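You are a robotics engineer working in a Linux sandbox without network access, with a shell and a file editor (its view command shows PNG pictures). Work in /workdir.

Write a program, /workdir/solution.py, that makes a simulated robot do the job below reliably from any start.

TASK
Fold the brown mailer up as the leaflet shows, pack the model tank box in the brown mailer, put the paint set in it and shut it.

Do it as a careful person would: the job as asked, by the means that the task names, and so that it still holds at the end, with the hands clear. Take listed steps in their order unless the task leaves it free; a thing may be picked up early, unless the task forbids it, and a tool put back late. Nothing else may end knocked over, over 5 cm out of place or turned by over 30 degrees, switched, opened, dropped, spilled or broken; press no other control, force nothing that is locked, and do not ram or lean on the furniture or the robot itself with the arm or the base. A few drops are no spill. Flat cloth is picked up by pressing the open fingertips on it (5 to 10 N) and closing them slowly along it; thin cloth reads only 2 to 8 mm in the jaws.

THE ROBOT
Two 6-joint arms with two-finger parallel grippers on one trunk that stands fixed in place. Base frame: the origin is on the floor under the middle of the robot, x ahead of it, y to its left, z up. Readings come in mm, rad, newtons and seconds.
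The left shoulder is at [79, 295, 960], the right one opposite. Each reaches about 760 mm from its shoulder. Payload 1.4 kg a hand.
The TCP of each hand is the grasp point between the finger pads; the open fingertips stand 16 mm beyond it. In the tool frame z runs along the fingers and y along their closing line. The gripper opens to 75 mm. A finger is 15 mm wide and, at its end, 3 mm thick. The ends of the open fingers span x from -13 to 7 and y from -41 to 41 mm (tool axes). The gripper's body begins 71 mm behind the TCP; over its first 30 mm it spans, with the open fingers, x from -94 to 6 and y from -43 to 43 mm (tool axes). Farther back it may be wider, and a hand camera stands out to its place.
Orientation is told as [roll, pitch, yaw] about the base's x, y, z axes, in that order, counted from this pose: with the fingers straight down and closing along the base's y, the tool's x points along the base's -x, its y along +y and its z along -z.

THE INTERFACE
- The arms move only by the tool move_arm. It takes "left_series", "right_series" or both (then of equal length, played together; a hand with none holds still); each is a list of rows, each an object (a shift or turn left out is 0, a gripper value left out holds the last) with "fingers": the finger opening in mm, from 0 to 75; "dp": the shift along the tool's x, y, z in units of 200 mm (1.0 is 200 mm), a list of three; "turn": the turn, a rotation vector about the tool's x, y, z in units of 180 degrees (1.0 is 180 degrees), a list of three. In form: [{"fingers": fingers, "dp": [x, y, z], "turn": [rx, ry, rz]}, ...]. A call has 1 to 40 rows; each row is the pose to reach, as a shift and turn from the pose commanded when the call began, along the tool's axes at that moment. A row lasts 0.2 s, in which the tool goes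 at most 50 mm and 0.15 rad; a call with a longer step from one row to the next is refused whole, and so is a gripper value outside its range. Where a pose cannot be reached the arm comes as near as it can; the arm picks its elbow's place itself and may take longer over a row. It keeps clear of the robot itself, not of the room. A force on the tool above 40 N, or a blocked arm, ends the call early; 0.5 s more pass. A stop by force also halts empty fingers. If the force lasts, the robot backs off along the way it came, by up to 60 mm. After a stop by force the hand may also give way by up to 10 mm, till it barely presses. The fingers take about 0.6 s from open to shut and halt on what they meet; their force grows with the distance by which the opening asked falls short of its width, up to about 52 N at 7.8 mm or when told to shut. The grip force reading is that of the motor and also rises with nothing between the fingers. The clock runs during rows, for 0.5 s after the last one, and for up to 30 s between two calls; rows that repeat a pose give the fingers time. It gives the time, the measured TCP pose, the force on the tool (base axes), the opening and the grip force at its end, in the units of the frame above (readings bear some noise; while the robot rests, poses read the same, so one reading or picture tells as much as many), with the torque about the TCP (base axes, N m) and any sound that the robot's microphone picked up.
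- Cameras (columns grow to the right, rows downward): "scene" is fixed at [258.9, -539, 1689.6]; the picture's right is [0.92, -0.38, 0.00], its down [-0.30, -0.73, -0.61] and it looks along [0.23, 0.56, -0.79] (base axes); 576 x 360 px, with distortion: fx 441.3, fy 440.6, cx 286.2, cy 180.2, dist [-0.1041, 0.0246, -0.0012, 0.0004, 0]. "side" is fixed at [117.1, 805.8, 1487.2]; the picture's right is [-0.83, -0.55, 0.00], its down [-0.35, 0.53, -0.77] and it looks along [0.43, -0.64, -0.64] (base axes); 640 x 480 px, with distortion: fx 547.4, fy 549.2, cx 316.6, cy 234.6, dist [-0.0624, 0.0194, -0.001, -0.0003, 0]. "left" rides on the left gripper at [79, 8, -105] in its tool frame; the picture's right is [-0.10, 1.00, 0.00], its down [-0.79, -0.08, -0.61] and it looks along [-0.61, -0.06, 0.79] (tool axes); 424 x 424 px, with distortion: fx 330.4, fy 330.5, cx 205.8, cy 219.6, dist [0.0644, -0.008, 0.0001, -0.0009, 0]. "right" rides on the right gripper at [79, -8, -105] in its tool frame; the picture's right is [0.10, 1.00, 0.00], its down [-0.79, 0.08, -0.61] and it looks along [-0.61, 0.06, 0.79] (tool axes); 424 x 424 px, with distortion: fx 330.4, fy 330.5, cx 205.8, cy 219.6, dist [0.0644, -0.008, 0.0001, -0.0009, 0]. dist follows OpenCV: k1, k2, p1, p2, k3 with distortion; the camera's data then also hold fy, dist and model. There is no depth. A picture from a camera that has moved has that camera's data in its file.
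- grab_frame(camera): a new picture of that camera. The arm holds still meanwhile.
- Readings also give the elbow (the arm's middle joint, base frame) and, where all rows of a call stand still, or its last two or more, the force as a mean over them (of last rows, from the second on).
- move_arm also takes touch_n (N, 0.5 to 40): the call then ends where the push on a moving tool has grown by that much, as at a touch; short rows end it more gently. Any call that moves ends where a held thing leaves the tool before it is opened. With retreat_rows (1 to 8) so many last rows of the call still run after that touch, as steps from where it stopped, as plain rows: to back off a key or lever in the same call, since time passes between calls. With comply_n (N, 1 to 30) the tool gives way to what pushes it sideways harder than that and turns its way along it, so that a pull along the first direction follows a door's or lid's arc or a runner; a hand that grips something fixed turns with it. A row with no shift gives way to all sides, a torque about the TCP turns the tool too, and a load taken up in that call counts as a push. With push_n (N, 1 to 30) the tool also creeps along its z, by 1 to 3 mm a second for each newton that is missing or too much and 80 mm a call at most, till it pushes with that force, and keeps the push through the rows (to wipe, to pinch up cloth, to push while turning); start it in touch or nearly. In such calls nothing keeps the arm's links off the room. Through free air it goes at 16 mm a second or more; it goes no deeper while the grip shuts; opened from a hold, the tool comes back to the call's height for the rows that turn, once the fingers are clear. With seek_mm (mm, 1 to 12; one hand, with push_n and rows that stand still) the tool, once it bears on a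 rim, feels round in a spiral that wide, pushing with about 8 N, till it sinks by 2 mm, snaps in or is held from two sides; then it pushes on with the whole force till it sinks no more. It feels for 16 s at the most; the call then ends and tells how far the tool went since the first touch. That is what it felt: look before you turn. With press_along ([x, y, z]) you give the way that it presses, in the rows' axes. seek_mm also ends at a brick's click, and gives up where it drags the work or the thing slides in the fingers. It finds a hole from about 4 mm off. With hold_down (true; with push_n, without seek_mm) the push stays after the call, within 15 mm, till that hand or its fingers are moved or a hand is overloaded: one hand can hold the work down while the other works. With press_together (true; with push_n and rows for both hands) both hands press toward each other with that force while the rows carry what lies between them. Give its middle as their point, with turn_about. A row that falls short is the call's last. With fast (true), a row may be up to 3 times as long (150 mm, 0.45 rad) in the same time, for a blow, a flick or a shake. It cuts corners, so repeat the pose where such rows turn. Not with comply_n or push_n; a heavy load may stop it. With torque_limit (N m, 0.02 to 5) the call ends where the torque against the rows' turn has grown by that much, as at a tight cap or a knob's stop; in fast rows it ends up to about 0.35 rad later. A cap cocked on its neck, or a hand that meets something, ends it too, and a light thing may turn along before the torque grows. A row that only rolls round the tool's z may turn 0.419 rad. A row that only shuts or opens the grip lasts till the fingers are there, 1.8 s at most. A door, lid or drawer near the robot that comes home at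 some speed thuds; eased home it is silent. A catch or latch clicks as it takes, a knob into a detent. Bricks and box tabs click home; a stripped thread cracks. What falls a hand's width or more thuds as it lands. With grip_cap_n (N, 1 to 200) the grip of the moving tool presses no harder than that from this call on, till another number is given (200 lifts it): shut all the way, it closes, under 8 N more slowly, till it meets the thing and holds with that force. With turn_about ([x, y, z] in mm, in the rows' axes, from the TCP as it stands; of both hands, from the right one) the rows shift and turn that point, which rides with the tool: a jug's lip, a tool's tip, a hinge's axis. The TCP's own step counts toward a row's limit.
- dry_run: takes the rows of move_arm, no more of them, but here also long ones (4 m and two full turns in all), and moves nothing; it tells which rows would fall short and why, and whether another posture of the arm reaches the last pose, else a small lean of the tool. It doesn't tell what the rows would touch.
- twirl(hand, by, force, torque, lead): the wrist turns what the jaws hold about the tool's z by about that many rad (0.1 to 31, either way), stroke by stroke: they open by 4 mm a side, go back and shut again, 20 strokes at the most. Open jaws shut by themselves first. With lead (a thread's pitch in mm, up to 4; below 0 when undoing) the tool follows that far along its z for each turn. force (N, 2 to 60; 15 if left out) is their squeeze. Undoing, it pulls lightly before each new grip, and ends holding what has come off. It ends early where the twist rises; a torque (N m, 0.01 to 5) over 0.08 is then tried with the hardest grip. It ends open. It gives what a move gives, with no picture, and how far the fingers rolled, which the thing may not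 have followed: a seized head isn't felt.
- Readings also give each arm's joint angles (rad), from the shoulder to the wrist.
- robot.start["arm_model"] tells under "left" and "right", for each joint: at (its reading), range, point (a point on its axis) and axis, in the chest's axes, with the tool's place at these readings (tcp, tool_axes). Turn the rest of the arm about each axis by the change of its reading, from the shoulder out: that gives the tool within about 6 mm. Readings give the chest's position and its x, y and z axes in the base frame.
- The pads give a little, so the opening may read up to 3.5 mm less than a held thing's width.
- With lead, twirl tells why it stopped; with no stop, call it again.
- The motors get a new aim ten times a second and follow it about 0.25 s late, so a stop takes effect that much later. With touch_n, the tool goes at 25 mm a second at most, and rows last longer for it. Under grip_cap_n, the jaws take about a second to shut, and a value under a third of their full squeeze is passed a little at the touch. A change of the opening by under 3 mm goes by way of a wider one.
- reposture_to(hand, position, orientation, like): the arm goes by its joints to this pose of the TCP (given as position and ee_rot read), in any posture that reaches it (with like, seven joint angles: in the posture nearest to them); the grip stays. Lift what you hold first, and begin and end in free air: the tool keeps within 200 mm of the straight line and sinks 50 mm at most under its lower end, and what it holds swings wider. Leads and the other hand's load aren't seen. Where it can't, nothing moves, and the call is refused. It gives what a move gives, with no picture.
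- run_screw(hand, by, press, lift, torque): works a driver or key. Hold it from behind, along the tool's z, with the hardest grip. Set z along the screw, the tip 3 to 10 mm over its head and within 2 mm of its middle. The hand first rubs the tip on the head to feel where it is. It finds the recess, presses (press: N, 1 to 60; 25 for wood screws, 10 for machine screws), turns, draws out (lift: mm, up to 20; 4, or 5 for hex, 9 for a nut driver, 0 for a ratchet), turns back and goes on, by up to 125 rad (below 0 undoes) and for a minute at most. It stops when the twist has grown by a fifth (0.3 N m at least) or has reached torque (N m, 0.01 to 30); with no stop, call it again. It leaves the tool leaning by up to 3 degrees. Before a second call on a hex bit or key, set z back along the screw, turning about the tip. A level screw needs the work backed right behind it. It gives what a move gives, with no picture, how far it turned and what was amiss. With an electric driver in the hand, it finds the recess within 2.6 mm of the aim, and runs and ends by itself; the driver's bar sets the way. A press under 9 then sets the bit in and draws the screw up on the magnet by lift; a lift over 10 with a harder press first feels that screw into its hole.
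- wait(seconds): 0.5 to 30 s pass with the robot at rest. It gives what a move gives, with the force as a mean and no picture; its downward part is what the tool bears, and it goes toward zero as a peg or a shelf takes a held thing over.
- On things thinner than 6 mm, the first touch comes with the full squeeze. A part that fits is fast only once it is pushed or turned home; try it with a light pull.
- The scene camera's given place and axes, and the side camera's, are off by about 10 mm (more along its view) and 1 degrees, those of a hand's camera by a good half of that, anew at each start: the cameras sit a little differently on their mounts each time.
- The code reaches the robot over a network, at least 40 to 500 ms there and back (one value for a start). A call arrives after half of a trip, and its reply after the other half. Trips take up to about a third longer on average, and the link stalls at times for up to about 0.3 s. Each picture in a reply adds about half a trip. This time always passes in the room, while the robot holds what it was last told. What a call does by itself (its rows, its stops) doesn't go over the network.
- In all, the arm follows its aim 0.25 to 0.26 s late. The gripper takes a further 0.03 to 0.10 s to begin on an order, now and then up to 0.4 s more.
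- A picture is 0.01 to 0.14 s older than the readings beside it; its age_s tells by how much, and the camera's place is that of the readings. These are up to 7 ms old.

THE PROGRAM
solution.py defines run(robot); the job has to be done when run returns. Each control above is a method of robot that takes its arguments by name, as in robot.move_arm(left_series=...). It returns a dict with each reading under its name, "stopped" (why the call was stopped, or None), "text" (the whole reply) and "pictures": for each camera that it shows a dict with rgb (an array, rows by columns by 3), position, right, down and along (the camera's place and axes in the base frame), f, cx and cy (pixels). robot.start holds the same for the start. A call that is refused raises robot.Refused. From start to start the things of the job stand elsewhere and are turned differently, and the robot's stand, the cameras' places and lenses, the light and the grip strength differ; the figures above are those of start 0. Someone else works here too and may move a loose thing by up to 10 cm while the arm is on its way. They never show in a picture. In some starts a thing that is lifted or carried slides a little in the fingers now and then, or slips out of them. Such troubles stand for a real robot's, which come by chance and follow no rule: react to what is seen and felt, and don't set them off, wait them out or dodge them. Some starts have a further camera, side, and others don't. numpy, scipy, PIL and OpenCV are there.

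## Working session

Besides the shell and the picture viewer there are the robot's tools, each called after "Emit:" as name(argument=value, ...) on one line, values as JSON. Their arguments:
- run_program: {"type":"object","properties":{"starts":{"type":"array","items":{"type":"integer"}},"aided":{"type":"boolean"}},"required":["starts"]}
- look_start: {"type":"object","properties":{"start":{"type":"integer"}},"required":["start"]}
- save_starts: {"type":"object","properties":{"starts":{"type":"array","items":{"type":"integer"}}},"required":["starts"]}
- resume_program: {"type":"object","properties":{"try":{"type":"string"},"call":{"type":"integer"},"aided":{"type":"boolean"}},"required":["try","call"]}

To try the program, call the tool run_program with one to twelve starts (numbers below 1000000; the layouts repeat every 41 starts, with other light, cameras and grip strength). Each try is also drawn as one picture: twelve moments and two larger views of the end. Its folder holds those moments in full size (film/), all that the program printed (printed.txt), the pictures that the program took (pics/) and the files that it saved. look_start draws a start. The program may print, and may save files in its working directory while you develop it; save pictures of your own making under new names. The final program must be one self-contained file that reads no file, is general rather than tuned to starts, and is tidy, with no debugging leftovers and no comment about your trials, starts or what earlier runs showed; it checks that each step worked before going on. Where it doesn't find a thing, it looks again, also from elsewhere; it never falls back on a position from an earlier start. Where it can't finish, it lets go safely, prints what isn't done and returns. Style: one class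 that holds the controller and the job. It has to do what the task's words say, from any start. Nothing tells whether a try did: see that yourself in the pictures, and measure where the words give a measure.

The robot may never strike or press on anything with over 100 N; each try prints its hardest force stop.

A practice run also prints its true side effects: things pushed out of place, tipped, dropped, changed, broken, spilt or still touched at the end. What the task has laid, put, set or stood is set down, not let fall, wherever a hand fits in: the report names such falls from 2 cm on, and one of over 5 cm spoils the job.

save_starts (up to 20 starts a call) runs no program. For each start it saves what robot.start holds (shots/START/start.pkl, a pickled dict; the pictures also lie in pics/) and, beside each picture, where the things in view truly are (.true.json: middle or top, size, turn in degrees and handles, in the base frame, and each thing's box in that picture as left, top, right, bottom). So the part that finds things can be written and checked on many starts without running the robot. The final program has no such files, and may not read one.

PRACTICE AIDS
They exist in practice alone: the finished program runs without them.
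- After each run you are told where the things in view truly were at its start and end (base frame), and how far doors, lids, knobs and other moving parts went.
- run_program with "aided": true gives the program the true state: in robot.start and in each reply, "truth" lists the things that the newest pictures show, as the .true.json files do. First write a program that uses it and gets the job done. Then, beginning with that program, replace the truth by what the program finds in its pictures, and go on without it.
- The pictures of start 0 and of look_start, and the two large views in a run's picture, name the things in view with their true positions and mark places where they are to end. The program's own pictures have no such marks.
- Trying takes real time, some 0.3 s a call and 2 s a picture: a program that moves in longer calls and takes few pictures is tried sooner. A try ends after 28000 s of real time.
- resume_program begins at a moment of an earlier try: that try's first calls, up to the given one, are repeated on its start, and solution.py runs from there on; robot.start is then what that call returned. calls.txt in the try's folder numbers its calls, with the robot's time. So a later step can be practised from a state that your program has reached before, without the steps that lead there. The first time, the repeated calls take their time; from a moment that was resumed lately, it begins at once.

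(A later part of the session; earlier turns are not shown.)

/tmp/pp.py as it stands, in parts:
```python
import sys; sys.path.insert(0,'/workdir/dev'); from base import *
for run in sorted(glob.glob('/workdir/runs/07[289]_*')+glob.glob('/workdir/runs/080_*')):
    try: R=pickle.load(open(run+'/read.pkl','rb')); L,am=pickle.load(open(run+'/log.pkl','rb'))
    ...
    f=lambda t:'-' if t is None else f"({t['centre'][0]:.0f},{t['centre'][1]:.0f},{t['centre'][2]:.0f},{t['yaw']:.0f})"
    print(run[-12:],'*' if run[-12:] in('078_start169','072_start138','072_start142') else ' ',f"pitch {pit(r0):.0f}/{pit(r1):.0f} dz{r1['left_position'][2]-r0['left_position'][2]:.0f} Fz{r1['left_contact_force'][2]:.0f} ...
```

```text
truly, parts that move: brown mailer right front ear turns from 90 (shut) to 0 (open) degrees: -0 at the start, -0.1 to 167.8 on the way, 89.4 at the end; brown mailer left wall top turns from 90 (shut) to 0 (open) degrees: -0 at the start, -0.4 to 98.9 on the way, 86.5 at the end; brown mailer left inner wall turns from 90 (shut) to 0 (open) degrees: -0 at the start, -0 to 110.5 on the way, 92.8 at the end; brown mailer left outer wall turns from 90 (shut) to 0 (open) degrees: 0 at the start, 0 to 90.4 on the way, 89.6 at the end; brown mailer right outer wall turns from 90 (shut) to 0 (open) degrees: 0 at the start, 0 to 90.4 on the way, 89.6 at the end; brown mailer left front ear turns from 90 (shut) to 0 (open) degrees: -0 at the start, -0.7 to 166.1 on the way, 89.4 at the end; brown mailer right wall top turns from 90 (shut) to 0 (open) degrees: -0 at the start, -0 to 94.7 on the way, 85.8 at the end; brown mailer front wall turns from 90 (shut) to 0 (open) degrees: 0 at the start, 0 to 130.4 on the way, 88.9 at the end
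The mailer is folded, packed and shut. troubles 1

start 216: the program ran to its end; ended at 907 s after 507 calls; force stops 0; side effects: none; picture: runs/083_start216/film.png
truly, at the start (base frame, mm): brown mailer middle [391.0, 108.0, 751.0], turned -103.0 degrees; model tank box middle [483.0, 381.0, 760.0], turned -79.0 degrees; brown mailer inside top [395.0, 107.0, 753.0], turned -103.0 degrees; paint set middle [536.0, -116.0, 758.0], turned 102.0 degrees; brown mailer left front ear middle [337.0, 231.0, 751.0], turned to -0.0 degrees (shut 90.0, open 0.0); brown mailer left inner wall middle [433.0, 289.0, 751.0], turned to -0.0 degrees (shut 90.0, open 0.0); brown mailer left wall top middle [425.0, 257.0, 751.0], turned to -0.0 degrees (shut 90.0, open 0.0); brown mailer right inner wall middle [349.0, -73.0, 751.0], turned to -0.0 degrees (shut 90.0, open 0.0); brown mailer left outer wall middle [418.0, 224.0, 751.0], turned to -0.0 degrees (shut 90.0, open 0.0); brown mailer right wall top middle [357.0, -41.0, 751.0], turned to -0.0 degrees (shut 90.0, open 0.0); brown mailer front wall middle [311.0, 127.0, 751.0], turned to 0.0 degrees (shut 90.0, open 0.0); brown mailer right outer wall middle [364.0, -8.0, 751.0], turned to -0.0 degrees (shut 90.0, open 0.0)
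truly, at the end (base frame, mm): brown mailer middle [391.0, 3.0, 751.0], turned -98.0 degrees; model tank box middle [398.0, 8.0, 763.0], turned -97.0 degrees; paint set middle [393.0, 6.0, 782.0], turned 82.0 degrees; brown mailer left wall top middle [403.0, 87.0, 813.0], turned to 85.8 degrees (shut 90.0, open 0.0); brown mailer left front ear middle [374.0, 91.0, 781.0], turned to 89.4 degrees (shut 90.0, open 0.0); brown mailer right wall top middle [379.0, -81.0, 813.0], turned to 85.2 degrees (shut 90.0, open 0.0); brown mailer left outer wall middle [403.0, 91.0, 782.0], turned to 89.6 degrees (shut 90.0, open 0.0); brown mailer left inner wall middle [402.0, 84.0, 783.0], turned to 93.5 degrees (shut 90.0, open 0.0); brown mailer left lid wing middle [403.0, 79.0, 788.0], turned to 91.3 degrees (shut 90.0, open 0.0); brown mailer right outer wall middle [379.0, -85.0, 782.0], turned to 89.6 degrees (shut 90.0, open 0.0); brown mailer right front ear middle [350.0, -77.0, 781.0], turned to 89.4 degrees (shut 90.0, open 0.0); brown mailer right inner wall middle [380.0, -78.0, 783.0], turned to 94.1 degrees (shut 90.0, open 0.0); brown mailer right lid wing middle [382.0, -73.0, 788.0], turned to 91.8 degrees (shut 90.0, open 0.0); brown mailer right back ear middle [407.0, -85.0, 780.0], turned to 89.5 degrees (shut 90.0, open 0.0); brown mailer left back ear middle [431.0, 83.0, 780.0], turned to 89.5 degrees (shut 90.0, open 0.0); brown mailer front wall middle [340.0, 10.0, 782.0], turned to 89.1 degrees (shut 90.0, open 0.0)
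truly, parts that move: brown mailer left front ear turns from 90 (shut) to 0 (open) degrees: -0 at the start, -1 to 166.7 on the way, 89.4 at the end; brown mailer left inner wall turns from 90 (shut) to 0 (open) degrees: -0 at the start, -0 to 111.6 on the way, 93.5 at the end; brown mailer left wall top turns from 90 (shut) to 0 (open) degrees: -0 at the start, -0.4 to 95.5 on the way, 85.8 at the end; brown mailer right inner wall turns from 90 (shut) to 0 (open) degrees: -0 at the start, -0 to 111.6 on the way, 94.1 at the end; brown mailer left outer wall turns from 90 (shut) to 0 (open) degrees: -0 at the start, -0 to 90.4 on the way, 89.6 at the end; brown mailer right wall top turns from 90 (shut) to 0 (open) degrees: -0 at the start, -0 to 94.4 on the way, 85.2 at the end; brown mailer front wall turns from 90 (shut) to 0 (open) degrees: 0 at the start, 0 to 130.3 on the way, 89.1 at the end; brown mailer right outer wall turns from 90 (shut) to 0 (open) degrees: -0 at the start, -0 to 90.4 on the way, 89.6 at the end
The mailer is folded, packed and shut. troubles 0

start 222: the program ran to its end; ended at 860 s after 504 calls; force stops 0; side effects: none; picture: runs/083_start222/film.png
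truly, at the start (base frame, mm): brown mailer middle [345.0, -36.0, 751.0], turned -87.0 degrees; model tank box middle [398.0, 228.0, 760.0], turned 156.0 degrees; brown mailer inside top [349.0, -36.0, 753.0], turned -87.0 degrees; paint set middle [651.0, -258.0, 758.0], turned 27.0 degrees; brown mailer left wall top middle [337.0, 117.0, 751.0], turned to -0.0 degrees (shut 90.0, open 0.0); brown mailer left outer wall middle [339.0, 83.0, 751.0], turned to -0.0 degrees (shut 90.0, open 0.0); brown mailer left inner wall middle [336.0, 150.0, 751.0], turned to -0.0 degrees (shut 90.0, open 0.0); brown mailer left front ear middle [259.0, 67.0, 751.0], turned to -0.0 degrees (shut 90.0, open 0.0); brown mailer left back ear middle [420.0, 76.0, 751.0], turned to 0.0 degrees (shut 90.0, open 0.0); brown mailer front wall middle [263.0, -40.0, 751.0], turned to 0.0 degrees (shut 90.0, open 0.0); brown mailer back wall middle [427.0, -32.0, 751.0], turned to -0.0 degrees (shut 90.0, open 0.0); brown mailer left lid wing middle [502.0, 72.0, 751.0], turned to 0.0 degrees (shut 90.0, open 0.0); brown mailer lid middle [507.0, -28.0, 751.0], turned to -0.0 degrees (shut 90.0, open 0.0); brown mailer right front ear middle [270.0, -147.0, 751.0], turned to -0.0 degrees (shut 90.0, open 0.0); brown mailer right outer wall middle [351.0, -155.0, 751.0], turned to -0.0 degrees (shut 90.0, open 0.0); brown mailer right inner wall middle [354.0, -221.0, 751.0], turned to -0.0 degrees (shut 90.0, open 0.0)
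truly, at the end (base frame, mm): brown mailer middle [371.0, -26.0, 751.0], turned -97.0 degrees; model tank box middle [374.0, -23.0, 763.0], turned 83.0 degrees; brown mailer inside top [375.0, -27.0, 753.0], turned -97.0 degrees; paint set middle [374.0, -29.0, 782.0], turned 83.0 degrees; brown mailer right wall top middle [359.0, -111.0, 813.0], turned to 81.8 degrees (shut 90.0, open 0.0); brown mailer right outer wall middle [359.0, -114.0, 782.0], turned to 89.6 degrees (shut 90.0, open 0.0); brown mailer right front ear middle [330.0, -107.0, 781.0], turned to 89.4 degrees (shut 90.0, open 0.0); brown mailer right inner wall middle [360.0, -107.0, 784.0], turned to 97.5 degrees (shut 90.0, open 0.0); brown mailer right lid wing middle [361.0, -102.0, 790.0], turned to 91.4 degrees (shut 90.0, open 0.0); brown mailer right back ear middle [388.0, -114.0, 780.0], turned to 89.5 degrees (shut 90.0, open 0.0); brown mailer left wall top middle [382.0, 58.0, 813.0], turned to 86.4 degrees (shut 90.0, open 0.0); brown mailer left front ear middle [352.0, 62.0, 781.0], turned to 89.4 degrees (shut 90.0, open 0.0); brown mailer lid middle [371.0, -26.0, 812.0], turned to 89.1 degrees (shut 90.0, open 0.0); brown mailer left outer wall middle [382.0, 61.0, 782.0], turned to 89.6 degrees (shut 90.0, open 0.0); brown mailer left inner wall middle [381.0, 54.0, 783.0], turned to 92.9 degrees (shut 90.0, open 0.0); brown mailer left lid wing middle [381.0, 50.0, 790.0], turned to 91.1 degrees (shut 90.0, open 0.0)
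truly, parts that move: brown mailer left wall top turns from 90 (shut) to 0 (open) degrees: -0 at the start, -0.4 to 90.8 on the way, 86.4 at the end; brown mailer left outer wall turns from 90 (shut) to 0 (open) degrees: -0 at the start, -0 to 90.4 on the way, 89.6 at the end; brown mailer left inner wall turns from 90 (shut) to 0 (open) degrees: -0 at the start, -0 to 111.5 on the way, 92.9 at the end; brown mailer left front ear turns from 90 (shut) to 0 (open) degrees: -0 at the start, -1.2 to 167.4 on the way, 89.4 at the end; brown mailer left back ear turns from 90 (shut) to 0 (open) degrees: 0 at the start, -31.6 to 172 on the way, 89.5 at the end; brown mailer front wall turns from 90 (shut) to 0 (open) degrees: 0 at the start, 0 to 130.2 on the way, 88.9 at the end; brown mailer back wall turns from 90 (shut) to 0 (open) degrees: -0 at the start, -0.1 to 150.6 on the way, 91.2 at the end; brown mailer left lid wing turns from 90 (shut) to 0 (open) degrees: 0 at the start, 0 to 172 on the way, 91.1 at the end
The mailer is folded, packed and shut. troubles 0

start 225: the program ran to its end; ended at 819 s after 475 calls; force stops 1, the hardest at 40 N; side effects: none; picture: runs/083_start225/film.png
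truly, at the start (base frame, mm): brown mailer middle [353.0, 33.0, 751.0], turned -95.0 degrees; model tank box middle [427.0, 425.0, 760.0], turned -105.0 degrees; brown mailer inside top [357.0, 32.0, 753.0], turned -95.0 degrees; paint set middle [647.0, -105.0, 758.0], turned 141.0 degrees; brown mailer left inner wall middle [371.0, 218.0, 751.0], turned to -0.0 degrees (shut 90.0, open 0.0); brown mailer left wall top middle [368.0, 185.0, 751.0], turned to -0.0 degrees (shut 90.0, open 0.0); brown mailer left outer wall middle [365.0, 151.0, 751.0], turned to -0.0 degrees (shut 90.0, open 0.0); brown mailer left front ear middle [283.0, 147.0, 751.0], turned to -0.0 degrees (shut 90.0, open 0.0); brown mailer left back ear middle [444.0, 132.0, 751.0], turned to 0.0 degrees (shut 90.0, open 0.0); brown mailer front wall middle [272.0, 41.0, 751.0], turned to 0.0 degrees (shut 90.0, open 0.0); brown mailer left lid wing middle [525.0, 116.0, 751.0], turned to 0.0 degrees (shut 90.0, open 0.0); brown mailer back wall middle [435.0, 25.0, 751.0], turned to -0.0 degrees (shut 90.0, open 0.0); brown mailer lid middle [515.0, 18.0, 751.0], turned to -0.0 degrees (shut 90.0, open 0.0); brown mailer right inner wall middle [336.0, -152.0, 751.0], turned to -0.0 degrees (shut 90.0, open 0.0); brown mailer right front ear middle [263.0, -67.0, 751.0], turned to -0.0 degrees (shut 90.0, open 0.0); brown mailer right outer wall middle [342.0, -86.0, 751.0], turned to -0.0 degrees (shut 90.0, open 0.0)
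truly, at the end (base frame, mm): brown mailer middle [374.0, -25.0, 751.0], turned -97.0 degrees; model tank box middle [378.0, -22.0, 763.0], turned 81.0 degrees; brown mailer inside top [378.0, -26.0, 753.0], turned -97.0 degrees; paint set middle [376.0, -28.0, 782.0], turned -97.0 degrees; brown mailer right wall top middle [364.0, -110.0, 813.0], turned to 84.2 degrees (shut 90.0, open 0.0); brown mailer right front ear middle [332.0, -106.0, 783.0], turned to 89.4 degrees (shut 90.0, open 0.0); brown mailer right outer wall middle [364.0, -113.0, 782.0], turned to 89.6 degrees (shut 90.0, open 0.0); brown mailer right inner wall middle [365.0, -106.0, 784.0], turned to 95.1 degrees (shut 90.0, open 0.0); brown mailer right lid wing middle [367.0, -101.0, 788.0], turned to 91.7 degrees (shut 90.0, open 0.0); brown mailer right back ear middle [392.0, -113.0, 780.0], turned to 89.5 degrees (shut 90.0, open 0.0); brown mailer left wall top middle [384.0, 59.0, 813.0], turned to 85.3 degrees (shut 90.0, open 0.0); brown mailer left front ear middle [352.0, 63.0, 783.0], turned to 89.7 degrees (shut 90.0, open 0.0); brown mailer left outer wall middle [385.0, 63.0, 782.0], turned to 89.5 degrees (shut 90.0, open 0.0); brown mailer left inner wall middle [384.0, 56.0, 783.0], turned to 94.0 degrees (shut 90.0, open 0.0); brown mailer left lid wing middle [385.0, 50.0, 788.0], turned to 91.4 degrees (shut 90.0, open 0.0); brown mailer left back ear middle [413.0, 56.0, 780.0], turned to 89.5 degrees (shut 90.0, open 0.0)
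truly, parts that move: brown mailer left inner wall turns from 90 (shut) to 0 (open) degrees: -0 at the start, -0 to 111.7 on the way, 94 at the end; brown mailer left wall top turns from 90 (shut) to 0 (open) degrees: -0 at the start, -0.4 to 92.6 on the way, 85.3 at the end; brown mailer left outer wall turns from 90 (shut) to 0 (open) degrees: -0 at the start, -0 to 90.4 on the way, 89.5 at the end; brown mailer left front ear turns from 90 (shut) to 0 (open) degrees: -0 at the start, -1.3 to 167.7 on the way, 89.7 at the end; brown mailer left back ear turns from 90 (shut) to 0 (open) degrees: 0 at the start, -33.5 to 172 on the way, 89.5 at the end; brown mailer front wall turns from 90 (shut) to 0 (open) degrees: 0 at the start, 0 to 129.9 on the way, 82.6 at the end; brown mailer left lid wing turns from 90 (shut) to 0 (open) degrees: 0 at the start, 0 to 172 on the way, 91.4 at the end; brown mailer back wall turns from 90 (shut) to 0 (open) degrees: -0 at the start, -0 to 151.2 on the way, 91.2 at the end
The mailer is folded, packed and shut. troubles 0

start 227: the program ran to its end; ended at 934 s after 491 calls; force stops 1, the hardest at 40 N; side effects: kit box was dropped, not set down; model tank box was let fall 5 cm into its place; picture: runs/083_start227/film.png
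truly, at the start (base frame, mm): brown mailer middle [470.0, -41.0, 751.0], turned -77.0 degrees; model tank box middle [453.0, 366.0, 760.0], turned 20.0 degrees; brown mailer inside top [474.0, -40.0, 753.0], turned -77.0 degrees; paint set middle [648.0, -216.0, 758.0], turned 38.0 degrees; brown mailer left front ear middle [368.0, 46.0, 751.0], turned to -0.0 degrees (shut 90.0, open 0.0); brown mailer left inner wall middle [429.0, 140.0, 751.0], turned to -0.0 degrees (shut 90.0, open 0.0); brown mailer left wall top middle [436.0, 108.0, 751.0], turned to -0.0 degrees (shut 90.0, open 0.0); brown mailer left outer wall middle [444.0, 75.0, 751.0], turned to -0.0 degrees (shut 90.0, open 0.0); brown mailer front wall middle [391.0, -59.0, 751.0], turned to 0.0 degrees (shut 90.0, open 0.0); brown mailer left back ear middle [525.0, 82.0, 751.0], turned to 0.0 degrees (shut 90.0, open 0.0); brown mailer back wall middle [551.0, -23.0, 751.0], turned to -0.0 degrees (shut 90.0, open 0.0); brown mailer left lid wing middle [607.0, 92.0, 751.0], turned to 0.0 degrees (shut 90.0, open 0.0); brown mailer right front ear middle [416.0, -164.0, 751.0], turned to -0.0 degrees (shut 90.0, open 0.0); brown mailer right inner wall middle [512.0, -222.0, 751.0], turned to -0.0 degrees (shut 90.0, open 0.0); brown mailer right outer wall middle [497.0, -157.0, 751.0], turned to -0.0 degrees (shut 90.0, open 0.0); brown mailer lid middle [629.0, -5.0, 751.0], turned to -0.0 degrees (shut 90.0, open 0.0)
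truly, at the end (base frame, mm): brown mailer middle [371.0, -36.0, 751.0], turned -98.0 degrees; model tank box middle [372.0, -43.0, 763.0], turned -100.0 degrees; brown mailer inside top [375.0, -37.0, 753.0], turned -98.0 degrees; paint set middle [372.0, -41.0, 782.0], turned 80.0 degrees; brown mailer right wall top middle [359.0, -121.0, 813.0], turned to 85.5 degrees (shut 90.0, open 0.0); brown mailer right outer wall middle [358.0, -124.0, 782.0], turned to 89.6 degrees (shut 90.0, open 0.0); brown mailer right front ear middle [330.0, -116.0, 781.0], turned to 89.4 degrees (shut 90.0, open 0.0); brown mailer right inner wall middle [359.0, -117.0, 783.0], turned to 93.8 degrees (shut 90.0, open 0.0); brown mailer right lid wing middle [361.0, -112.0, 788.0], turned to 91.8 degrees (shut 90.0, open 0.0); brown mailer right back ear middle [387.0, -125.0, 780.0], turned to 89.5 degrees (shut 90.0, open 0.0); brown mailer left wall top middle [384.0, 48.0, 812.0], turned to 94.0 degrees (shut 90.0, open 0.0); brown mailer left front ear middle [355.0, 52.0, 781.0], turned to 89.4 degrees (shut 90.0, open 0.0); brown mailer lid middle [372.0, -37.0, 810.0], turned to 91.4 degrees (shut 90.0, open 0.0); brown mailer left outer wall middle [385.0, 51.0, 782.0], turned to 89.6 degrees (shut 90.0, open 0.0); brown mailer left inner wall middle [384.0, 44.0, 782.0], turned to 85.3 degrees (shut 90.0, open 0.0); brown mailer left lid wing middle [384.0, 39.0, 788.0], turned to 92.5 degrees (shut 90.0, open 0.0)
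truly, parts that move: brown mailer left front ear turns from 90 (shut) to 0 (open) degrees: -0 at the start, -0.7 to 165.7 on the way, 89.4 at the end; brown mailer left inner wall turns from 90 (shut) to 0 (open) degrees: -0 at the start, -0 to 112.7 on the way, 85.3 at the end; brown mailer left wall top turns from 90 (shut) to 0 (open) degrees: -0 at the start, -0.4 to 97.9 on the way, 94 at the end; brown mailer left outer wall turns from 90 (shut) to 0 (open) degrees: -0 at the start, -0 to 90.4 on the way, 89.6 at the end; brown mailer front wall turns from 90 (shut) to 0 (open) degrees: 0 at the start, 0 to 129.5 on the way, 89.1 at the end; brown mailer left back ear turns from 90 (shut) to 0 (open) degrees: 0 at the start, -36.6 to 172 on the way, 89.5 at the end; brown mailer back wall turns from 90 (shut) to 0 (open) degrees: -0 at the start, -0.1 to 152 on the way, 91.2 at the end; brown mailer left lid wing turns from 90 (shut) to 0 (open) degrees: 0 at the start, 0 to 172 on the way, 92.5 at the end
The mailer is folded, packed and shut. troubles 0

start 229: the program ran to its end; ended at 894 s after 503 calls; force stops 1, the hardest at 40 N; side effects: none; picture: runs/083_start229/film.png
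truly, at the start (base frame, mm): brown mailer middle [417.0, 3.0, 751.0], turned -70.0 degrees; model tank box middle [519.0, 394.0, 760.0], turned -165.0 degrees; brown mailer inside top [421.0, 5.0, 753.0], turned -70.0 degrees; paint set middle [603.0, -148.0, 758.0], turned 140.0 degrees; brown mailer right front ear middle [379.0, -126.0, 751.0], turned to -0.0 degrees (shut 90.0, open 0.0); brown mailer right inner wall middle [481.0, -171.0, 751.0], turned to -0.0 degrees (shut 90.0, open 0.0); brown mailer left inner wall middle [352.0, 178.0, 751.0], turned to -0.0 degrees (shut 90.0, open 0.0); brown mailer right wall top middle [470.0, -140.0, 751.0], turned to -0.0 degrees (shut 90.0, open 0.0); brown mailer left wall top middle [364.0, 147.0, 751.0], turned to -0.0 degrees (shut 90.0, open 0.0)
truly, at the end (base frame, mm): brown mailer middle [373.0, -28.0, 751.0], turned -100.0 degrees; model tank box middle [377.0, -27.0, 763.0], turned 80.0 degrees; brown mailer inside top [377.0, -29.0, 753.0], turned -100.0 degrees; paint set middle [375.0, -32.0, 782.0], turned -99.0 degrees; brown mailer right wall top middle [358.0, -112.0, 813.0], turned to 87.4 degrees (shut 90.0, open 0.0); brown mailer right outer wall middle [357.0, -116.0, 782.0], turned to 89.5 degrees (shut 90.0, open 0.0); brown mailer right front ear middle [328.0, -107.0, 781.0], turned to 89.4 degrees (shut 90.0, open 0.0); brown mailer right inner wall middle [359.0, -109.0, 783.0], turned to 92.0 degrees (shut 90.0, open 0.0); brown mailer right lid wing middle [361.0, -104.0, 788.0], turned to 92.2 degrees (shut 90.0, open 0.0); brown mailer left wall top middle [387.0, 56.0, 813.0], turned to 87.6 degrees (shut 90.0, open 0.0); brown mailer left front ear middle [358.0, 61.0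, 781.0], turned to 89.4 degrees (shut 90.0, open 0.0); brown mailer left outer wall middle [388.0, 59.0, 782.0], turned to 89.5 degrees (shut 90.0, open 0.0); brown mailer left inner wall middle [387.0, 52.0, 783.0], turned to 91.7 degrees (shut 90.0, open 0.0); brown mailer left lid wing middle [387.0, 47.0, 788.0], turned to 91.2 degrees (shut 90.0, open 0.0); brown mailer left back ear middle [415.0, 51.0, 780.0], turned to 89.5 degrees (shut 90.0, open 0.0); brown mailer lid middle [373.0, -28.0, 811.0], turned to 90.9 degrees (shut 90.0, open 0.0)
truly, parts that move: brown mailer right front ear turns from 90 (shut) to 0 (open) degrees: -0 at the start, -1.1 to 166.2 on the way, 89.4 at the end; brown mailer right inner wall turns from 90 (shut) to 0 (open) degrees: -0 at the start, -0.1 to 108.7 on the way, 92 at the end; brown mailer left inner wall turns from 90 (shut) to 0 (open) degrees: -0 at the start, -0 to 110.8 on the way, 91.7 at the end; brown mailer right wall top turns from 90 (shut) to 0 (open) degrees: -0 at the start, -0.1 to 94.9 on the way, 87.4 at the end; brown mailer left wall top turns from 90 (shut) to 0 (open) degrees: -0 at the start, -0.5 to 97.9 on the way, 87.6 at the end; brown mailer left outer wall turns from 90 (shut) to 0 (open) degrees: -0 at the start, -0 to 90.4 on the way, 89.5 at the end; brown mailer left front ear turns from 90 (shut) to 0 (open) degrees: -0 at the start, -1.2 to 166.8 on the way, 89.4 at the end; brown mailer left back ear turns from 90 (shut) to 0 (open) degrees: 0 at the start, -35.9 to 172 on the way, 89.5 at the end
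The mailer is folded, packed and shut. troubles 0

start 230: the program ran to its end; ended at 418 s after 245 calls; force stops 2, the hardest at 40 N; side effects: mailer front is still touched; picture: runs/083_start230/film.png
truly, at the start (base frame, mm): brown mailer middle [330.0, 101.0, 751.0], turned -98.0 degrees; model tank box middle [378.0, 413.0, 760.0], turned 142.0 degrees; brown mailer inside top [334.0, 100.0, 753.0], turned -98.0 degrees; paint set middle [457.0, -197.0, 758.0], turned 173.0 degrees; brown mailer left inner wall middle [354.0, 285.0, 751.0], turned to -0.0 degrees (shut 90.0, open 0.0); brown mailer right wall top middle [310.0, -51.0, 751.0], turned to -0.0 degrees (shut 90.0, open 0.0); brown mailer right outer wall middle [314.0, -17.0, 751.0], turned to -0.0 degrees (shut 90.0, open 0.0); brown mailer right front ear middle [236.0, 5.0, 751.0], turned to -0.0 degrees (shut 90.0, open 0.0); brown mailer left wall top middle [350.0, 252.0, 751.0], turned to -0.0 degrees (shut 90.0, open 0.0); brown mailer right inner wall middle [305.0, -83.0, 751.0], turned to -0.0 degrees (shut 90.0, open 0.0); brown mailer left outer wall middle [345.0, 219.0, 751.0], turned to -0.0 degrees (shut 90.0, open 0.0); brown mailer left front ear middle [264.0, 218.0, 751.0], turned to -0.0 degrees (shut 90.0, open 0.0); brown mailer right back ear middle [395.0, -16.0, 751.0], turned to 0.0 degrees (shut 90.0, open 0.0); brown mailer left back ear middle [424.0, 197.0, 751.0], turned to 0.0 degrees (shut 90.0, open 0.0); brown mailer front wall middle [249.0, 112.0, 751.0], turned to 0.0 degrees (shut 90.0, open 0.0); brown mailer back wall middle [411.0, 90.0, 751.0], turned to -0.0 degrees (shut 90.0, open 0.0)
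truly, at the end (base frame, mm): brown mailer middle [275.0, 110.0, 752.0], turned -129.0 degrees; model tank box middle [336.0, 469.0, 760.0], turned 149.0 degrees; brown mailer inside top [278.0, 107.0, 753.0], turned -129.0 degrees; paint set middle [643.0, -196.0, 758.0], turned 168.0 degrees; brown mailer left front ear middle [286.0, 239.0, 772.0], turned to 0.1 degrees (shut 90.0, open 0.0); brown mailer left lid wing middle [392.0, 143.0, 862.0], turned to 1.2 degrees (shut 90.0, open 0.0); brown mailer left wall top middle [370.0, 229.0, 752.0], turned to -0.2 degrees (shut 90.0, open 0.0); brown mailer left inner wall middle [391.0, 255.0, 752.0], turned to 0.2 degrees (shut 90.0, open 0.0); brown mailer left outer wall middle [349.0, 203.0, 752.0], turned to 0.0 degrees (shut 90.0, open 0.0); brown mailer left back ear middle [387.0, 158.0, 781.0], turned to -1.2 degrees (shut 90.0, open 0.0); brown mailer front wall middle [218.0, 155.0, 773.0], turned to 46.2 degrees (shut 90.0, open 0.0); brown mailer tuck flap middle [340.0, 58.0, 937.0], turned to 0.0 degrees (shut 90.0, open 0.0); brown mailer lid middle [330.0, 65.0, 861.0], turned to 1.0 degrees (shut 90.0, open 0.0); brown mailer back wall middle [319.0, 74.0, 782.0], turned to 79.1 degrees (shut 90.0, open 0.0); brown mailer right lid wing middle [267.0, -11.0, 862.0], turned to 2.0 degrees (shut 90.0, open 0.0); brown mailer right front ear middle [152.0, 71.0, 773.0], turned to 1.2 degrees (shut 90.0, open 0.0)
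truly, parts that move: brown mailer left inner wall turns from 90 (shut) to 0 (open) degrees: -0 at the start, -0 to 0.6 on the way, 0.2 at the end; brown mailer right wall top turns from 90 (shut) to 0 (open) degrees: -0 at the start, -0 to 0.3 on the way, 0.1 at the end; brown mailer right outer wall turns from 90 (shut) to 0 (open) degrees: -0 at the start, -0.2 to 0.7 on the way, 0.2 at the end; brown mailer right front ear turns from 90 (shut) to 0 (open) degrees: -0 at the start, -0 to 6.9 on the way, 1.2 at the end; brown mailer left wall top turns from 90 (shut) to 0 (open) degrees: -0 at the start, -0.4 to 1.4 on the way, -0.2 at the end; brown mailer right inner wall turns from 90 (shut) to 0 (open) degrees: -0 at the start, -0 to 0.1 on the way, 0 at the end; brown mailer left outer wall turns from 90 (shut) to 0 (open) degrees: -0 at the start, -0.1 to 3.1 on the way, 0 at the end; brown mailer left front ear turns from 90 (shut) to 0 (open) degrees: -0 at the start, -0 to 0.1 on the way, 0.1 at the end
Not done: raise the back wall; close the right side; close the left side; pack the model tank box; pack the paint set; fold the left wing; fold the ri troubles 4

start 232: the program ran to its end; ended at 923 s after 498 calls; force stops 0; side effects: model tank box was let fall 5 cm into its place; picture: runs/083_start232/film.png
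truly, at the start (base frame, mm): brown mailer middle [312.0, -88.0, 751.0], turned -83.0 degrees; model tank box middle [442.0, 224.0, 760.0], turned -57.0 degrees; brown mailer inside top [316.0, -87.0, 753.0], turned -83.0 degrees; paint set middle [496.0, -279.0, 758.0], turned 17.0 degrees; brown mailer right wall top middle [329.0, -240.0, 751.0], turned to -0.0 degrees (shut 90.0, open 0.0); brown mailer right inner wall middle [333.0, -272.0, 751.0], turned to -0.0 degrees (shut 90.0, open 0.0); brown mailer right outer wall middle [325.0, -206.0, 751.0], turned to -0.0 degrees (shut 90.0, open 0.0); brown mailer right front ear middle [244.0, -204.0, 751.0], turned to -0.0 degrees (shut 90.0, open 0.0); brown mailer right back ear middle [404.0, -185.0, 751.0], turned to 0.0 degrees (shut 90.0, open 0.0); brown mailer front wall middle [231.0, -97.0, 751.0], turned to 0.0 degrees (shut 90.0, open 0.0); brown mailer back wall middle [394.0, -78.0, 751.0], turned to -0.0 degrees (shut 90.0, open 0.0); brown mailer right lid wing middle [485.0, -168.0, 751.0], turned to 0.0 degrees (shut 90.0, open 0.0); brown mailer lid middle [473.0, -69.0, 751.0], turned to -0.0 degrees (shut 90.0, open 0.0); brown mailer left front ear middle [220.0, 10.0, 751.0], turned to -0.0 degrees (shut 90.0, open 0.0); brown mailer left outer wall middle [298.0, 30.0, 751.0], turned to -0.0 degrees (shut 90.0, open 0.0); brown mailer left back ear middle [380.0, 28.0, 751.0], turned to 0.0 degrees (shut 90.0, open 0.0)
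truly, at the end (base frame, mm): brown mailer middle [389.0, -88.0, 751.0], turned -100.0 degrees; model tank box middle [391.0, -84.0, 763.0], turned -101.0 degrees; paint set middle [393.0, -87.0, 782.0], turned 79.0 degrees; brown mailer right wall top middle [374.0, -172.0, 813.0], turned to 85.9 degrees (shut 90.0, open 0.0); brown mailer right front ear middle [345.0, -167.0, 781.0], turned to 89.4 degrees (shut 90.0, open 0.0); brown mailer right outer wall middle [373.0, -175.0, 782.0], turned to 89.6 degrees (shut 90.0, open 0.0); brown mailer right inner wall middle [375.0, -168.0, 783.0], turned to 93.4 degrees (shut 90.0, open 0.0); brown mailer right lid wing middle [377.0, -163.0, 788.0], turned to 92.2 degrees (shut 90.0, open 0.0); brown mailer right back ear middle [402.0, -177.0, 780.0], turned to 89.5 degrees (shut 90.0, open 0.0); brown mailer lid middle [389.0, -88.0, 810.0], turned to 91.4 degrees (shut 90.0, open 0.0); brown mailer front wall middle [338.0, -79.0, 782.0], turned to 89.1 degrees (shut 90.0, open 0.0); brown mailer tuck flap middle [341.0, -79.0, 781.0], turned to 88.2 degrees (shut 90.0, open 0.0); brown mailer back wall middle [439.0, -97.0, 782.0], turned to 91.2 degrees (shut 90.0, open 0.0); mailer leaflet middle [631.0, 339.0, 883.0], turned -89.0 degrees; brown mailer left wall top middle [404.0, -4.0, 813.0], turned to 89.5 degrees (shut 90.0, open 0.0); brown mailer left front ear middle [375.0, 1.0, 781.0], turned to 89.4 degrees (shut 90.0, open 0.0)
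truly, parts that move: brown mailer right wall top turns from 90 (shut) to 0 (open) degrees: -0 at the start, -0 to 98.2 on the way, 85.9 at the end; brown mailer right inner wall turns from 90 (shut) to 0 (open) degrees: -0 at the start, -0 to 110.7 on the way, 93.4 at the end; brown mailer right outer wall turns from 90 (shut) to 0 (open) degrees: -0 at the start, -0 to 90.3 on the way, 89.6 at the end; brown mailer right front ear turns from 90 (shut) to 0 (open) degrees: -0 at the start, -0 to 166.4 on the way, 89.4 at the end; brown mailer right back ear turns from 90 (shut) to 0 (open) degrees: 0 at the start, -39.1 to 172 on the way, 89.5 at the end; brown mailer front wall turns from 90 (shut) to 0 (open) degrees: 0 at the start, 0 to 130.7 on the way, 89.1 at the end; brown mailer back wall turns from 90 (shut) to 0 (open) degrees: -0 at the start, -0 to 152.8 on the way, 91.2 at the end; brown mailer right lid wing turns from 90 (shut) to 0 (open) degrees: 0 at the start, 0 to 172 on the way, 92.2 at the end
The mailer is folded, packed and shut. troubles 1

start 233: the program ran to its end; ended at 1267 s after 643 calls; force stops 0; side effects: none; picture: runs/083_start233/film.png
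truly, at the start (base frame, mm): brown mailer middle [321.0, 99.0, 751.0], turned -81.0 degrees; model tank box middle [403.0, 352.0, 760.0], turned -113.0 degrees; brown mailer inside top [325.0, 100.0, 753.0], turned -81.0 degrees; paint set middle [583.0, -114.0, 758.0], turned 66.0 degrees; brown mailer left outer wall middle [303.0, 217.0, 751.0], turned to -0.0 degrees (shut 90.0, open 0.0); brown mailer left wall top middle [298.0, 250.0, 751.0], turned to -0.0 degrees (shut 90.0, open 0.0); brown mailer left inner wall middle [293.0, 283.0, 751.0], turned to -0.0 degrees (shut 90.0, open 0.0); brown mailer left back ear middle [384.0, 218.0, 751.0], turned to 0.0 degrees (shut 90.0, open 0.0); brown mailer left front ear middle [225.0, 193.0, 751.0], turned to -0.0 degrees (shut 90.0, open 0.0); brown mailer back wall middle [402.0, 112.0, 751.0], turned to -0.0 degrees (shut 90.0, open 0.0); brown mailer left lid wing middle [466.0, 222.0, 751.0], turned to 0.0 degrees (shut 90.0, open 0.0); brown mailer front wall middle [240.0, 87.0, 751.0], turned to 0.0 degrees (shut 90.0, open 0.0); brown mailer lid middle [481.0, 124.0, 751.0], turned to -0.0 degrees (shut 90.0, open 0.0); brown mailer right back ear middle [416.0, 5.0, 751.0], turned to 0.0 degrees (shut 90.0, open 0.0); brown mailer right outer wall middle [338.0, -18.0, 751.0], turned to -0.0 degrees (shut 90.0, open 0.0); brown mailer tuck flap middle [557.0, 135.0, 751.0], turned to -0.0 degrees (shut 90.0, open 0.0)
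truly, at the end (base frame, mm): brown mailer middle [392.0, 20.0, 751.0], turned -93.0 degrees; model tank box middle [396.0, 22.0, 763.0], turned 89.0 degrees; brown mailer inside top [396.0, 20.0, 753.0], turned -93.0 degrees; paint set middle [393.0, 19.0, 782.0], turned 88.0 degrees; brown mailer left wall top middle [397.0, 105.0, 812.0], turned to 91.1 degrees (shut 90.0, open 0.0); brown mailer left front ear middle [367.0, 107.0, 781.0], turned to 89.4 degrees (shut 90.0, open 0.0); brown mailer right wall top middle [388.0, -65.0, 813.0], turned to 85.7 degrees (shut 90.0, open 0.0); brown mailer left outer wall middle [397.0, 108.0, 782.0], turned to 89.5 degrees (shut 90.0, open 0.0); brown mailer left inner wall middle [397.0, 101.0, 783.0], turned to 88.2 degrees (shut 90.0, open 0.0); brown mailer left lid wing middle [398.0, 96.0, 788.0], turned to 91.9 degrees (shut 90.0, open 0.0); brown mailer right front ear middle [359.0, -63.0, 781.0], turned to 89.4 degrees (shut 90.0, open 0.0); brown mailer right outer wall middle [388.0, -68.0, 782.0], turned to 89.6 degrees (shut 90.0, open 0.0); brown mailer left back ear middle [425.0, 104.0, 780.0], turned to 89.5 degrees (shut 90.0, open 0.0); brown mailer right inner wall middle [388.0, -61.0, 783.0], turned to 93.6 degrees (shut 90.0, open 0.0); brown mailer right lid wing middle [390.0, -54.0, 788.0], turned to 97.5 degrees (shut 90.0, open 0.0); brown mailer right back ear middle [416.0, -66.0, 780.0], turned to 89.5 degrees (shut 90.0, open 0.0)
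truly, parts that move: brown mailer left outer wall turns from 90 (shut) to 0 (open) degrees: -0 at the start, -0 to 90.4 on the way, 89.5 at the end; brown mailer left wall top turns from 90 (shut) to 0 (open) degrees: -0 at the start, -0.4 to 99 on the way, 91.1 at the end; brown mailer left inner wall turns from 90 (shut) to 0 (open) degrees: -0 at the start, -1.6 to 109.1 on the way, 88.2 at the end; brown mailer left back ear turns from 90 (shut) to 0 (open) degrees: 0 at the start, -37.5 to 172 on the way, 89.5 at the end; brown mailer left front ear turns from 90 (shut) to 0 (open) degrees: -0 at the start, -1.3 to 167 on the way, 89.4 at the end; brown mailer back wall turns from 90 (shut) to 0 (open) degrees: -0 at the start, -0 to 152.2 on the way, 91.2 at the end; brown mailer left lid wing turns from 90 (shut) to 0 (open) degrees: 0 at the start, 0 to 172 on the way, 91.9 at the end; brown mailer front wall turns from 90 (shut) to 0 (open) degrees: 0 at the start, 0 to 131 on the way, 89 at the end
The mailer is folded, packed and shut. troubles 3

start 235: the program ran to its end; ended at 859 s after 485 calls; force stops 0; side effects: none; picture: runs/083_start235/film.png
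truly, at the start (base frame, mm): brown mailer middle [289.0, 29.0, 751.0], turned -111.0 degrees; model tank box middle [376.0, 435.0, 760.0], turned -77.0 degrees; brown mailer inside top [293.0, 28.0, 753.0], turned -111.0 degrees; paint set middle [573.0, -122.0, 758.0], turned -64.0 degrees; brown mailer left inner wall middle [354.0, 203.0, 751.0], turned to -0.0 degrees (shut 90.0, open 0.0); brown mailer left wall top middle [343.0, 172.0, 751.0], turned to -0.0 degrees (shut 90.0, open 0.0); brown mailer left outer wall middle [331.0, 140.0, 751.0], turned to -0.0 degrees (shut 90.0, open 0.0); brown mailer left front ear middle [251.0, 158.0, 751.0], turned to -0.0 degrees (shut 90.0, open 0.0); brown mailer left back ear middle [402.0, 101.0, 751.0], turned to 0.0 degrees (shut 90.0, open 0.0); brown mailer left lid wing middle [476.0, 65.0, 751.0], turned to 0.0 degrees (shut 90.0, open 0.0); brown mailer front wall middle [212.0, 58.0, 751.0], turned to 0.0 degrees (shut 90.0, open 0.0); brown mailer back wall middle [366.0, 0.0, 751.0], turned to -0.0 degrees (shut 90.0, open 0.0); mailer leaflet middle [625.0, 371.0, 883.0], turned -85.0 degrees; brown mailer lid middle [441.0, -28.0, 751.0], turned to -0.0 degrees (shut 90.0, open 0.0); brown mailer right inner wall middle [223.0, -145.0, 751.0], turned to -0.0 degrees (shut 90.0, open 0.0); brown mailer right wall top middle [235.0, -114.0, 751.0], turned to -0.0 degrees (shut 90.0, open 0.0)
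truly, at the end (base frame, mm): brown mailer middle [378.0, -20.0, 751.0], turned -98.0 degrees; model tank box middle [380.0, -15.0, 763.0], turned 83.0 degrees; brown mailer inside top [381.0, -20.0, 753.0], turned -98.0 degrees; paint set middle [377.0, -22.0, 782.0], turned -98.0 degrees; brown mailer right wall top middle [366.0, -104.0, 813.0], turned to 83.7 degrees (shut 90.0, open 0.0); brown mailer right outer wall middle [366.0, -108.0, 782.0], turned to 89.6 degrees (shut 90.0, open 0.0); brown mailer right front ear middle [337.0, -100.0, 781.0], turned to 89.4 degrees (shut 90.0, open 0.0); brown mailer right inner wall middle [367.0, -101.0, 784.0], turned to 95.6 degrees (shut 90.0, open 0.0); brown mailer right lid wing middle [368.0, -96.0, 789.0], turned to 91.2 degrees (shut 90.0, open 0.0); brown mailer right back ear middle [394.0, -108.0, 780.0], turned to 89.5 degrees (shut 90.0, open 0.0); brown mailer left wall top middle [389.0, 65.0, 813.0], turned to 84.2 degrees (shut 90.0, open 0.0); brown mailer left front ear middle [359.0, 68.0, 781.0], turned to 89.4 degrees (shut 90.0, open 0.0); brown mailer left outer wall middle [389.0, 68.0, 782.0], turned to 89.6 degrees (shut 90.0, open 0.0); brown mailer left inner wall middle [388.0, 61.0, 784.0], turned to 95.1 degrees (shut 90.0, open 0.0); brown mailer left lid wing middle [388.0, 56.0, 789.0], turned to 91.3 degrees (shut 90.0, open 0.0); brown mailer left back ear middle [417.0, 61.0, 780.0], turned to 89.5 degrees (shut 90.0, open 0.0)
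truly, parts that move: brown mailer left inner wall turns from 90 (shut) to 0 (open) degrees: -0 at the start, -0 to 111.7 on the way, 95.1 at the end; brown mailer left wall top turns from 90 (shut) to 0 (open) degrees: -0 at the start, -0.4 to 88.9 on the way, 84.2 at the end; brown mailer left outer wall turns from 90 (shut) to 0 (open) degrees: -0 at the start, -0 to 90.4 on the way, 89.6 at the end; brown mailer left front ear turns from 90 (shut) to 0 (open) degrees: -0 at the start, -0 to 167 on the way, 89.4 at the end; brown mailer left back ear turns from 90 (shut) to 0 (open) degrees: 0 at the start, -31.7 to 172 on the way, 89.5 at the end; brown mailer left lid wing turns from 90 (shut) to 0 (open) degrees: 0 at the start, 0 to 172 on the way, 91.3 at the end; brown mailer front wall turns from 90 (shut) to 0 (open) degrees: 0 at the start, 0 to 129.8 on the way, 88 at the end; brown mailer back wall turns from 90 (shut) to 0 (open) degrees: -0 at the start, -0 to 150.6 on the way, 91.2 at the end
The mailer is folded, packed and shut. troubles 0
```

```bash
cd /workdir; for r in 083_start227 083_start232; do echo $r; sed -n '/== make room/,/== lay the/p;/== pack the model/,/== fold the left/p' runs/$r/log.txt | cut -c1-170; done; sed -i "s#runs/07\[289\]_\*')+glob.glob('/workdir/runs/080_\*')#runs/083_*')#; s#'078_start169','072_start138'#'083_start227','083_start232'#" /tmp/pp.py; python /tmp/pp.py
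```

```text
083_start227
== make room 21
== lay the blank out 21
== pack the model tank box 288
[306 t610] pack l q67 e(2,-4,-1)
[308] find_thing l model r0.4 at [456. 368.] e[1. 2. 0.] -1 tilt0
[318] in hand [ 2.1 -0.  -1.3] -0.0 model r0.3 at [454. 367.] e[ 2.  3. -2.] 0 tilt0
  reposture 320
[321] in hand [0.5 0.  0.9] 0.0 model r0.7 at [380. -37.] e[2. 0. 0.] 0 tilt1
[329 t650] pack l q64 e(1,-4,0)
== pack the paint set 331
[348 t684] pack r q71
[350] find_thing r paint r0.4 at [ 648. -218.] e[-2. -1.  0.] -0 tilt0
[361] in hand [ 2.6  0.  -7. ] 7.0 paint r1.2 at [ 646. -217.] e[ 3.  1. -6.] -0 tilt1
[363] in hand [ 1.7  0.  -5.8] 7.0 paint r1.2 at [389. -40.] e[ 1.  2. -3.] 1 tilt5
[371 t726] pack r q73
== fold the left wing 373
083_start232
== make room 21
[23] find_thing l model r0.5 at [424. 235.] e[-8.  5.  0.] 1 tilt0
  pull model [320. 302.]
  land pull_thing rise-2 l(297,168,19) m(0,-1,-1) F(-0,-2,6) g14.3/0 [104.  26.   1.]
[32] find_thing l model r0.4 at [325. 301.] e[-8.  4.  0.] 1 tilt0
[35] find_thing r paint r0.4 at [ 491. -269.] e[5. 4. 0.] 1 tilt0
  pull paint [ 633. -269.]
  land pull_thing rise-1 r(210,164,18) m(-1,-2,-0) F(-0,0,5) g14.4/0 [110.   7.   6.]
[44] find_thing r paint r0.3 at [ 637. -264.] e[ 6. 10.  0.] 2 tilt0
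== lay the blank out 45
== pack the model tank box 296
[313 t610] pack l q68
[315] find_thing l model r0.5 at [325. 302.] e[-8.  4.  0.] 1 tilt0
[324] in hand [ 0.1  0.  -1.8] -2.0 model r1.4 at [323. 301.] e[-8.  1. -0.] 1 tilt1
[327] in hand [ 0.6  0.  -1.9] -2.0 model r1.3 at [388. -82.] e[-1.  0. -2.] 1 tilt0
[335 t649] pack l q67
== pack the paint set 337
[353 t682] pack r q62 e(3,4,2)
[355] find_thing r paint r0.4 at [ 637. -266.] e[6. 9. 0.] 2 tilt0
[363] in hand [4.3 0.  3.4] -1.0 paint r1.3 at [ 629. -267.] e[1. 8. 2.] 2 tilt1
[365] in hand [2.9 0.  2.1] -2.0 paint r2.3 at [391. -62.] e[-3.  2.  3.] 2 tilt1
[373 t721] pack r q70 e(3,5,2)
== fold the left wing 375
083_start205   pitch 19/22 dz5 Fz5 g18 T19 low2.8 j7 56/-9 M (384,-36,751,-55) (384,-36,751,-55) T (382,-36,843,126) (382,-35,763,125) (382,-35,763,125)
083_start211   pitch 20/20 dz5 Fz7 g18 T18 low2.7 j7 -76/-5 M (385,-19,751,-53) (385,-19,751,-53) T (383,-20,843,-52) (382,-18,763,-53) (382,-18,763,-53)
083_start216   pitch 20/25 dz7 Fz8 g19 T18 low2.6 j7 -98/-8 M (403,87,751,-41) (406,89,751,-42) T (404,90,843,-41) (404,94,763,-42) (404,94,763,-42)
083_start222   pitch 18/18 dz4 Fz6 g18 T16 low2.6 j7 -19/-10 M (386,-29,751,-53) (384,-30,751,-52) T (382,-30,839,128) (382,-27,763,128) (382,-27,763,128)
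083_start225   pitch 19/19 dz4 Fz5 g18 T16 low2.6 j7 55/-10 M (384,36,751,-48) (386,37,751,-49) T (385,40,843,132) (385,42,763,131) (385,42,763,131)
083_start227 * pitch 19/19 dz3 Fz6 g19 T18 low2.8 j7 8/-10 M (380,-35,751,-54) (382,-34,751,-55) T (377,-37,843,-55) (382,-31,763,-55) (382,-31,763,-55)
083_start229   pitch 22/23 dz3 Fz8 g18 T16 low2.7 j7 3/-8 M (387,2,751,-52) (388,4,751,-52) T (385,2,842,128) (389,5,763,127) (389,5,763,127)
083_start232 * pitch 24/26 dz8 Fz6 g20 T18 low2.7 j7 -46/-7 M (398,-90,751,-59) (400,-89,751,-59) T (399,-88,844,-59) (400,-85,763,-59) (400,-85,763,-59)
083_start233   pitch 21/22 dz2 Fz6 g20 T20 low2.9 j7 49/-10 M (396,102,751,-39) (397,106,751,-40) T (397,106,841,142) (398,109,763,141) (398,109,763,141)
083_start234   pitch 21/21 dz4 Fz6 g18 T17 low2.8 j7 28/-9 M (423,42,751,-44) (427,42,751,-44) T (427,41,843,-44) (426,48,763,-45) (426,48,763,-45)
083_start235   pitch 21/21 dz5 Fz6 g19 T18 low2.6 j7 79/-10 M (392,30,751,-48) (392,30,751,-48) T (391,33,843,132) (390,34,763,132) (390,34,763,132)
```

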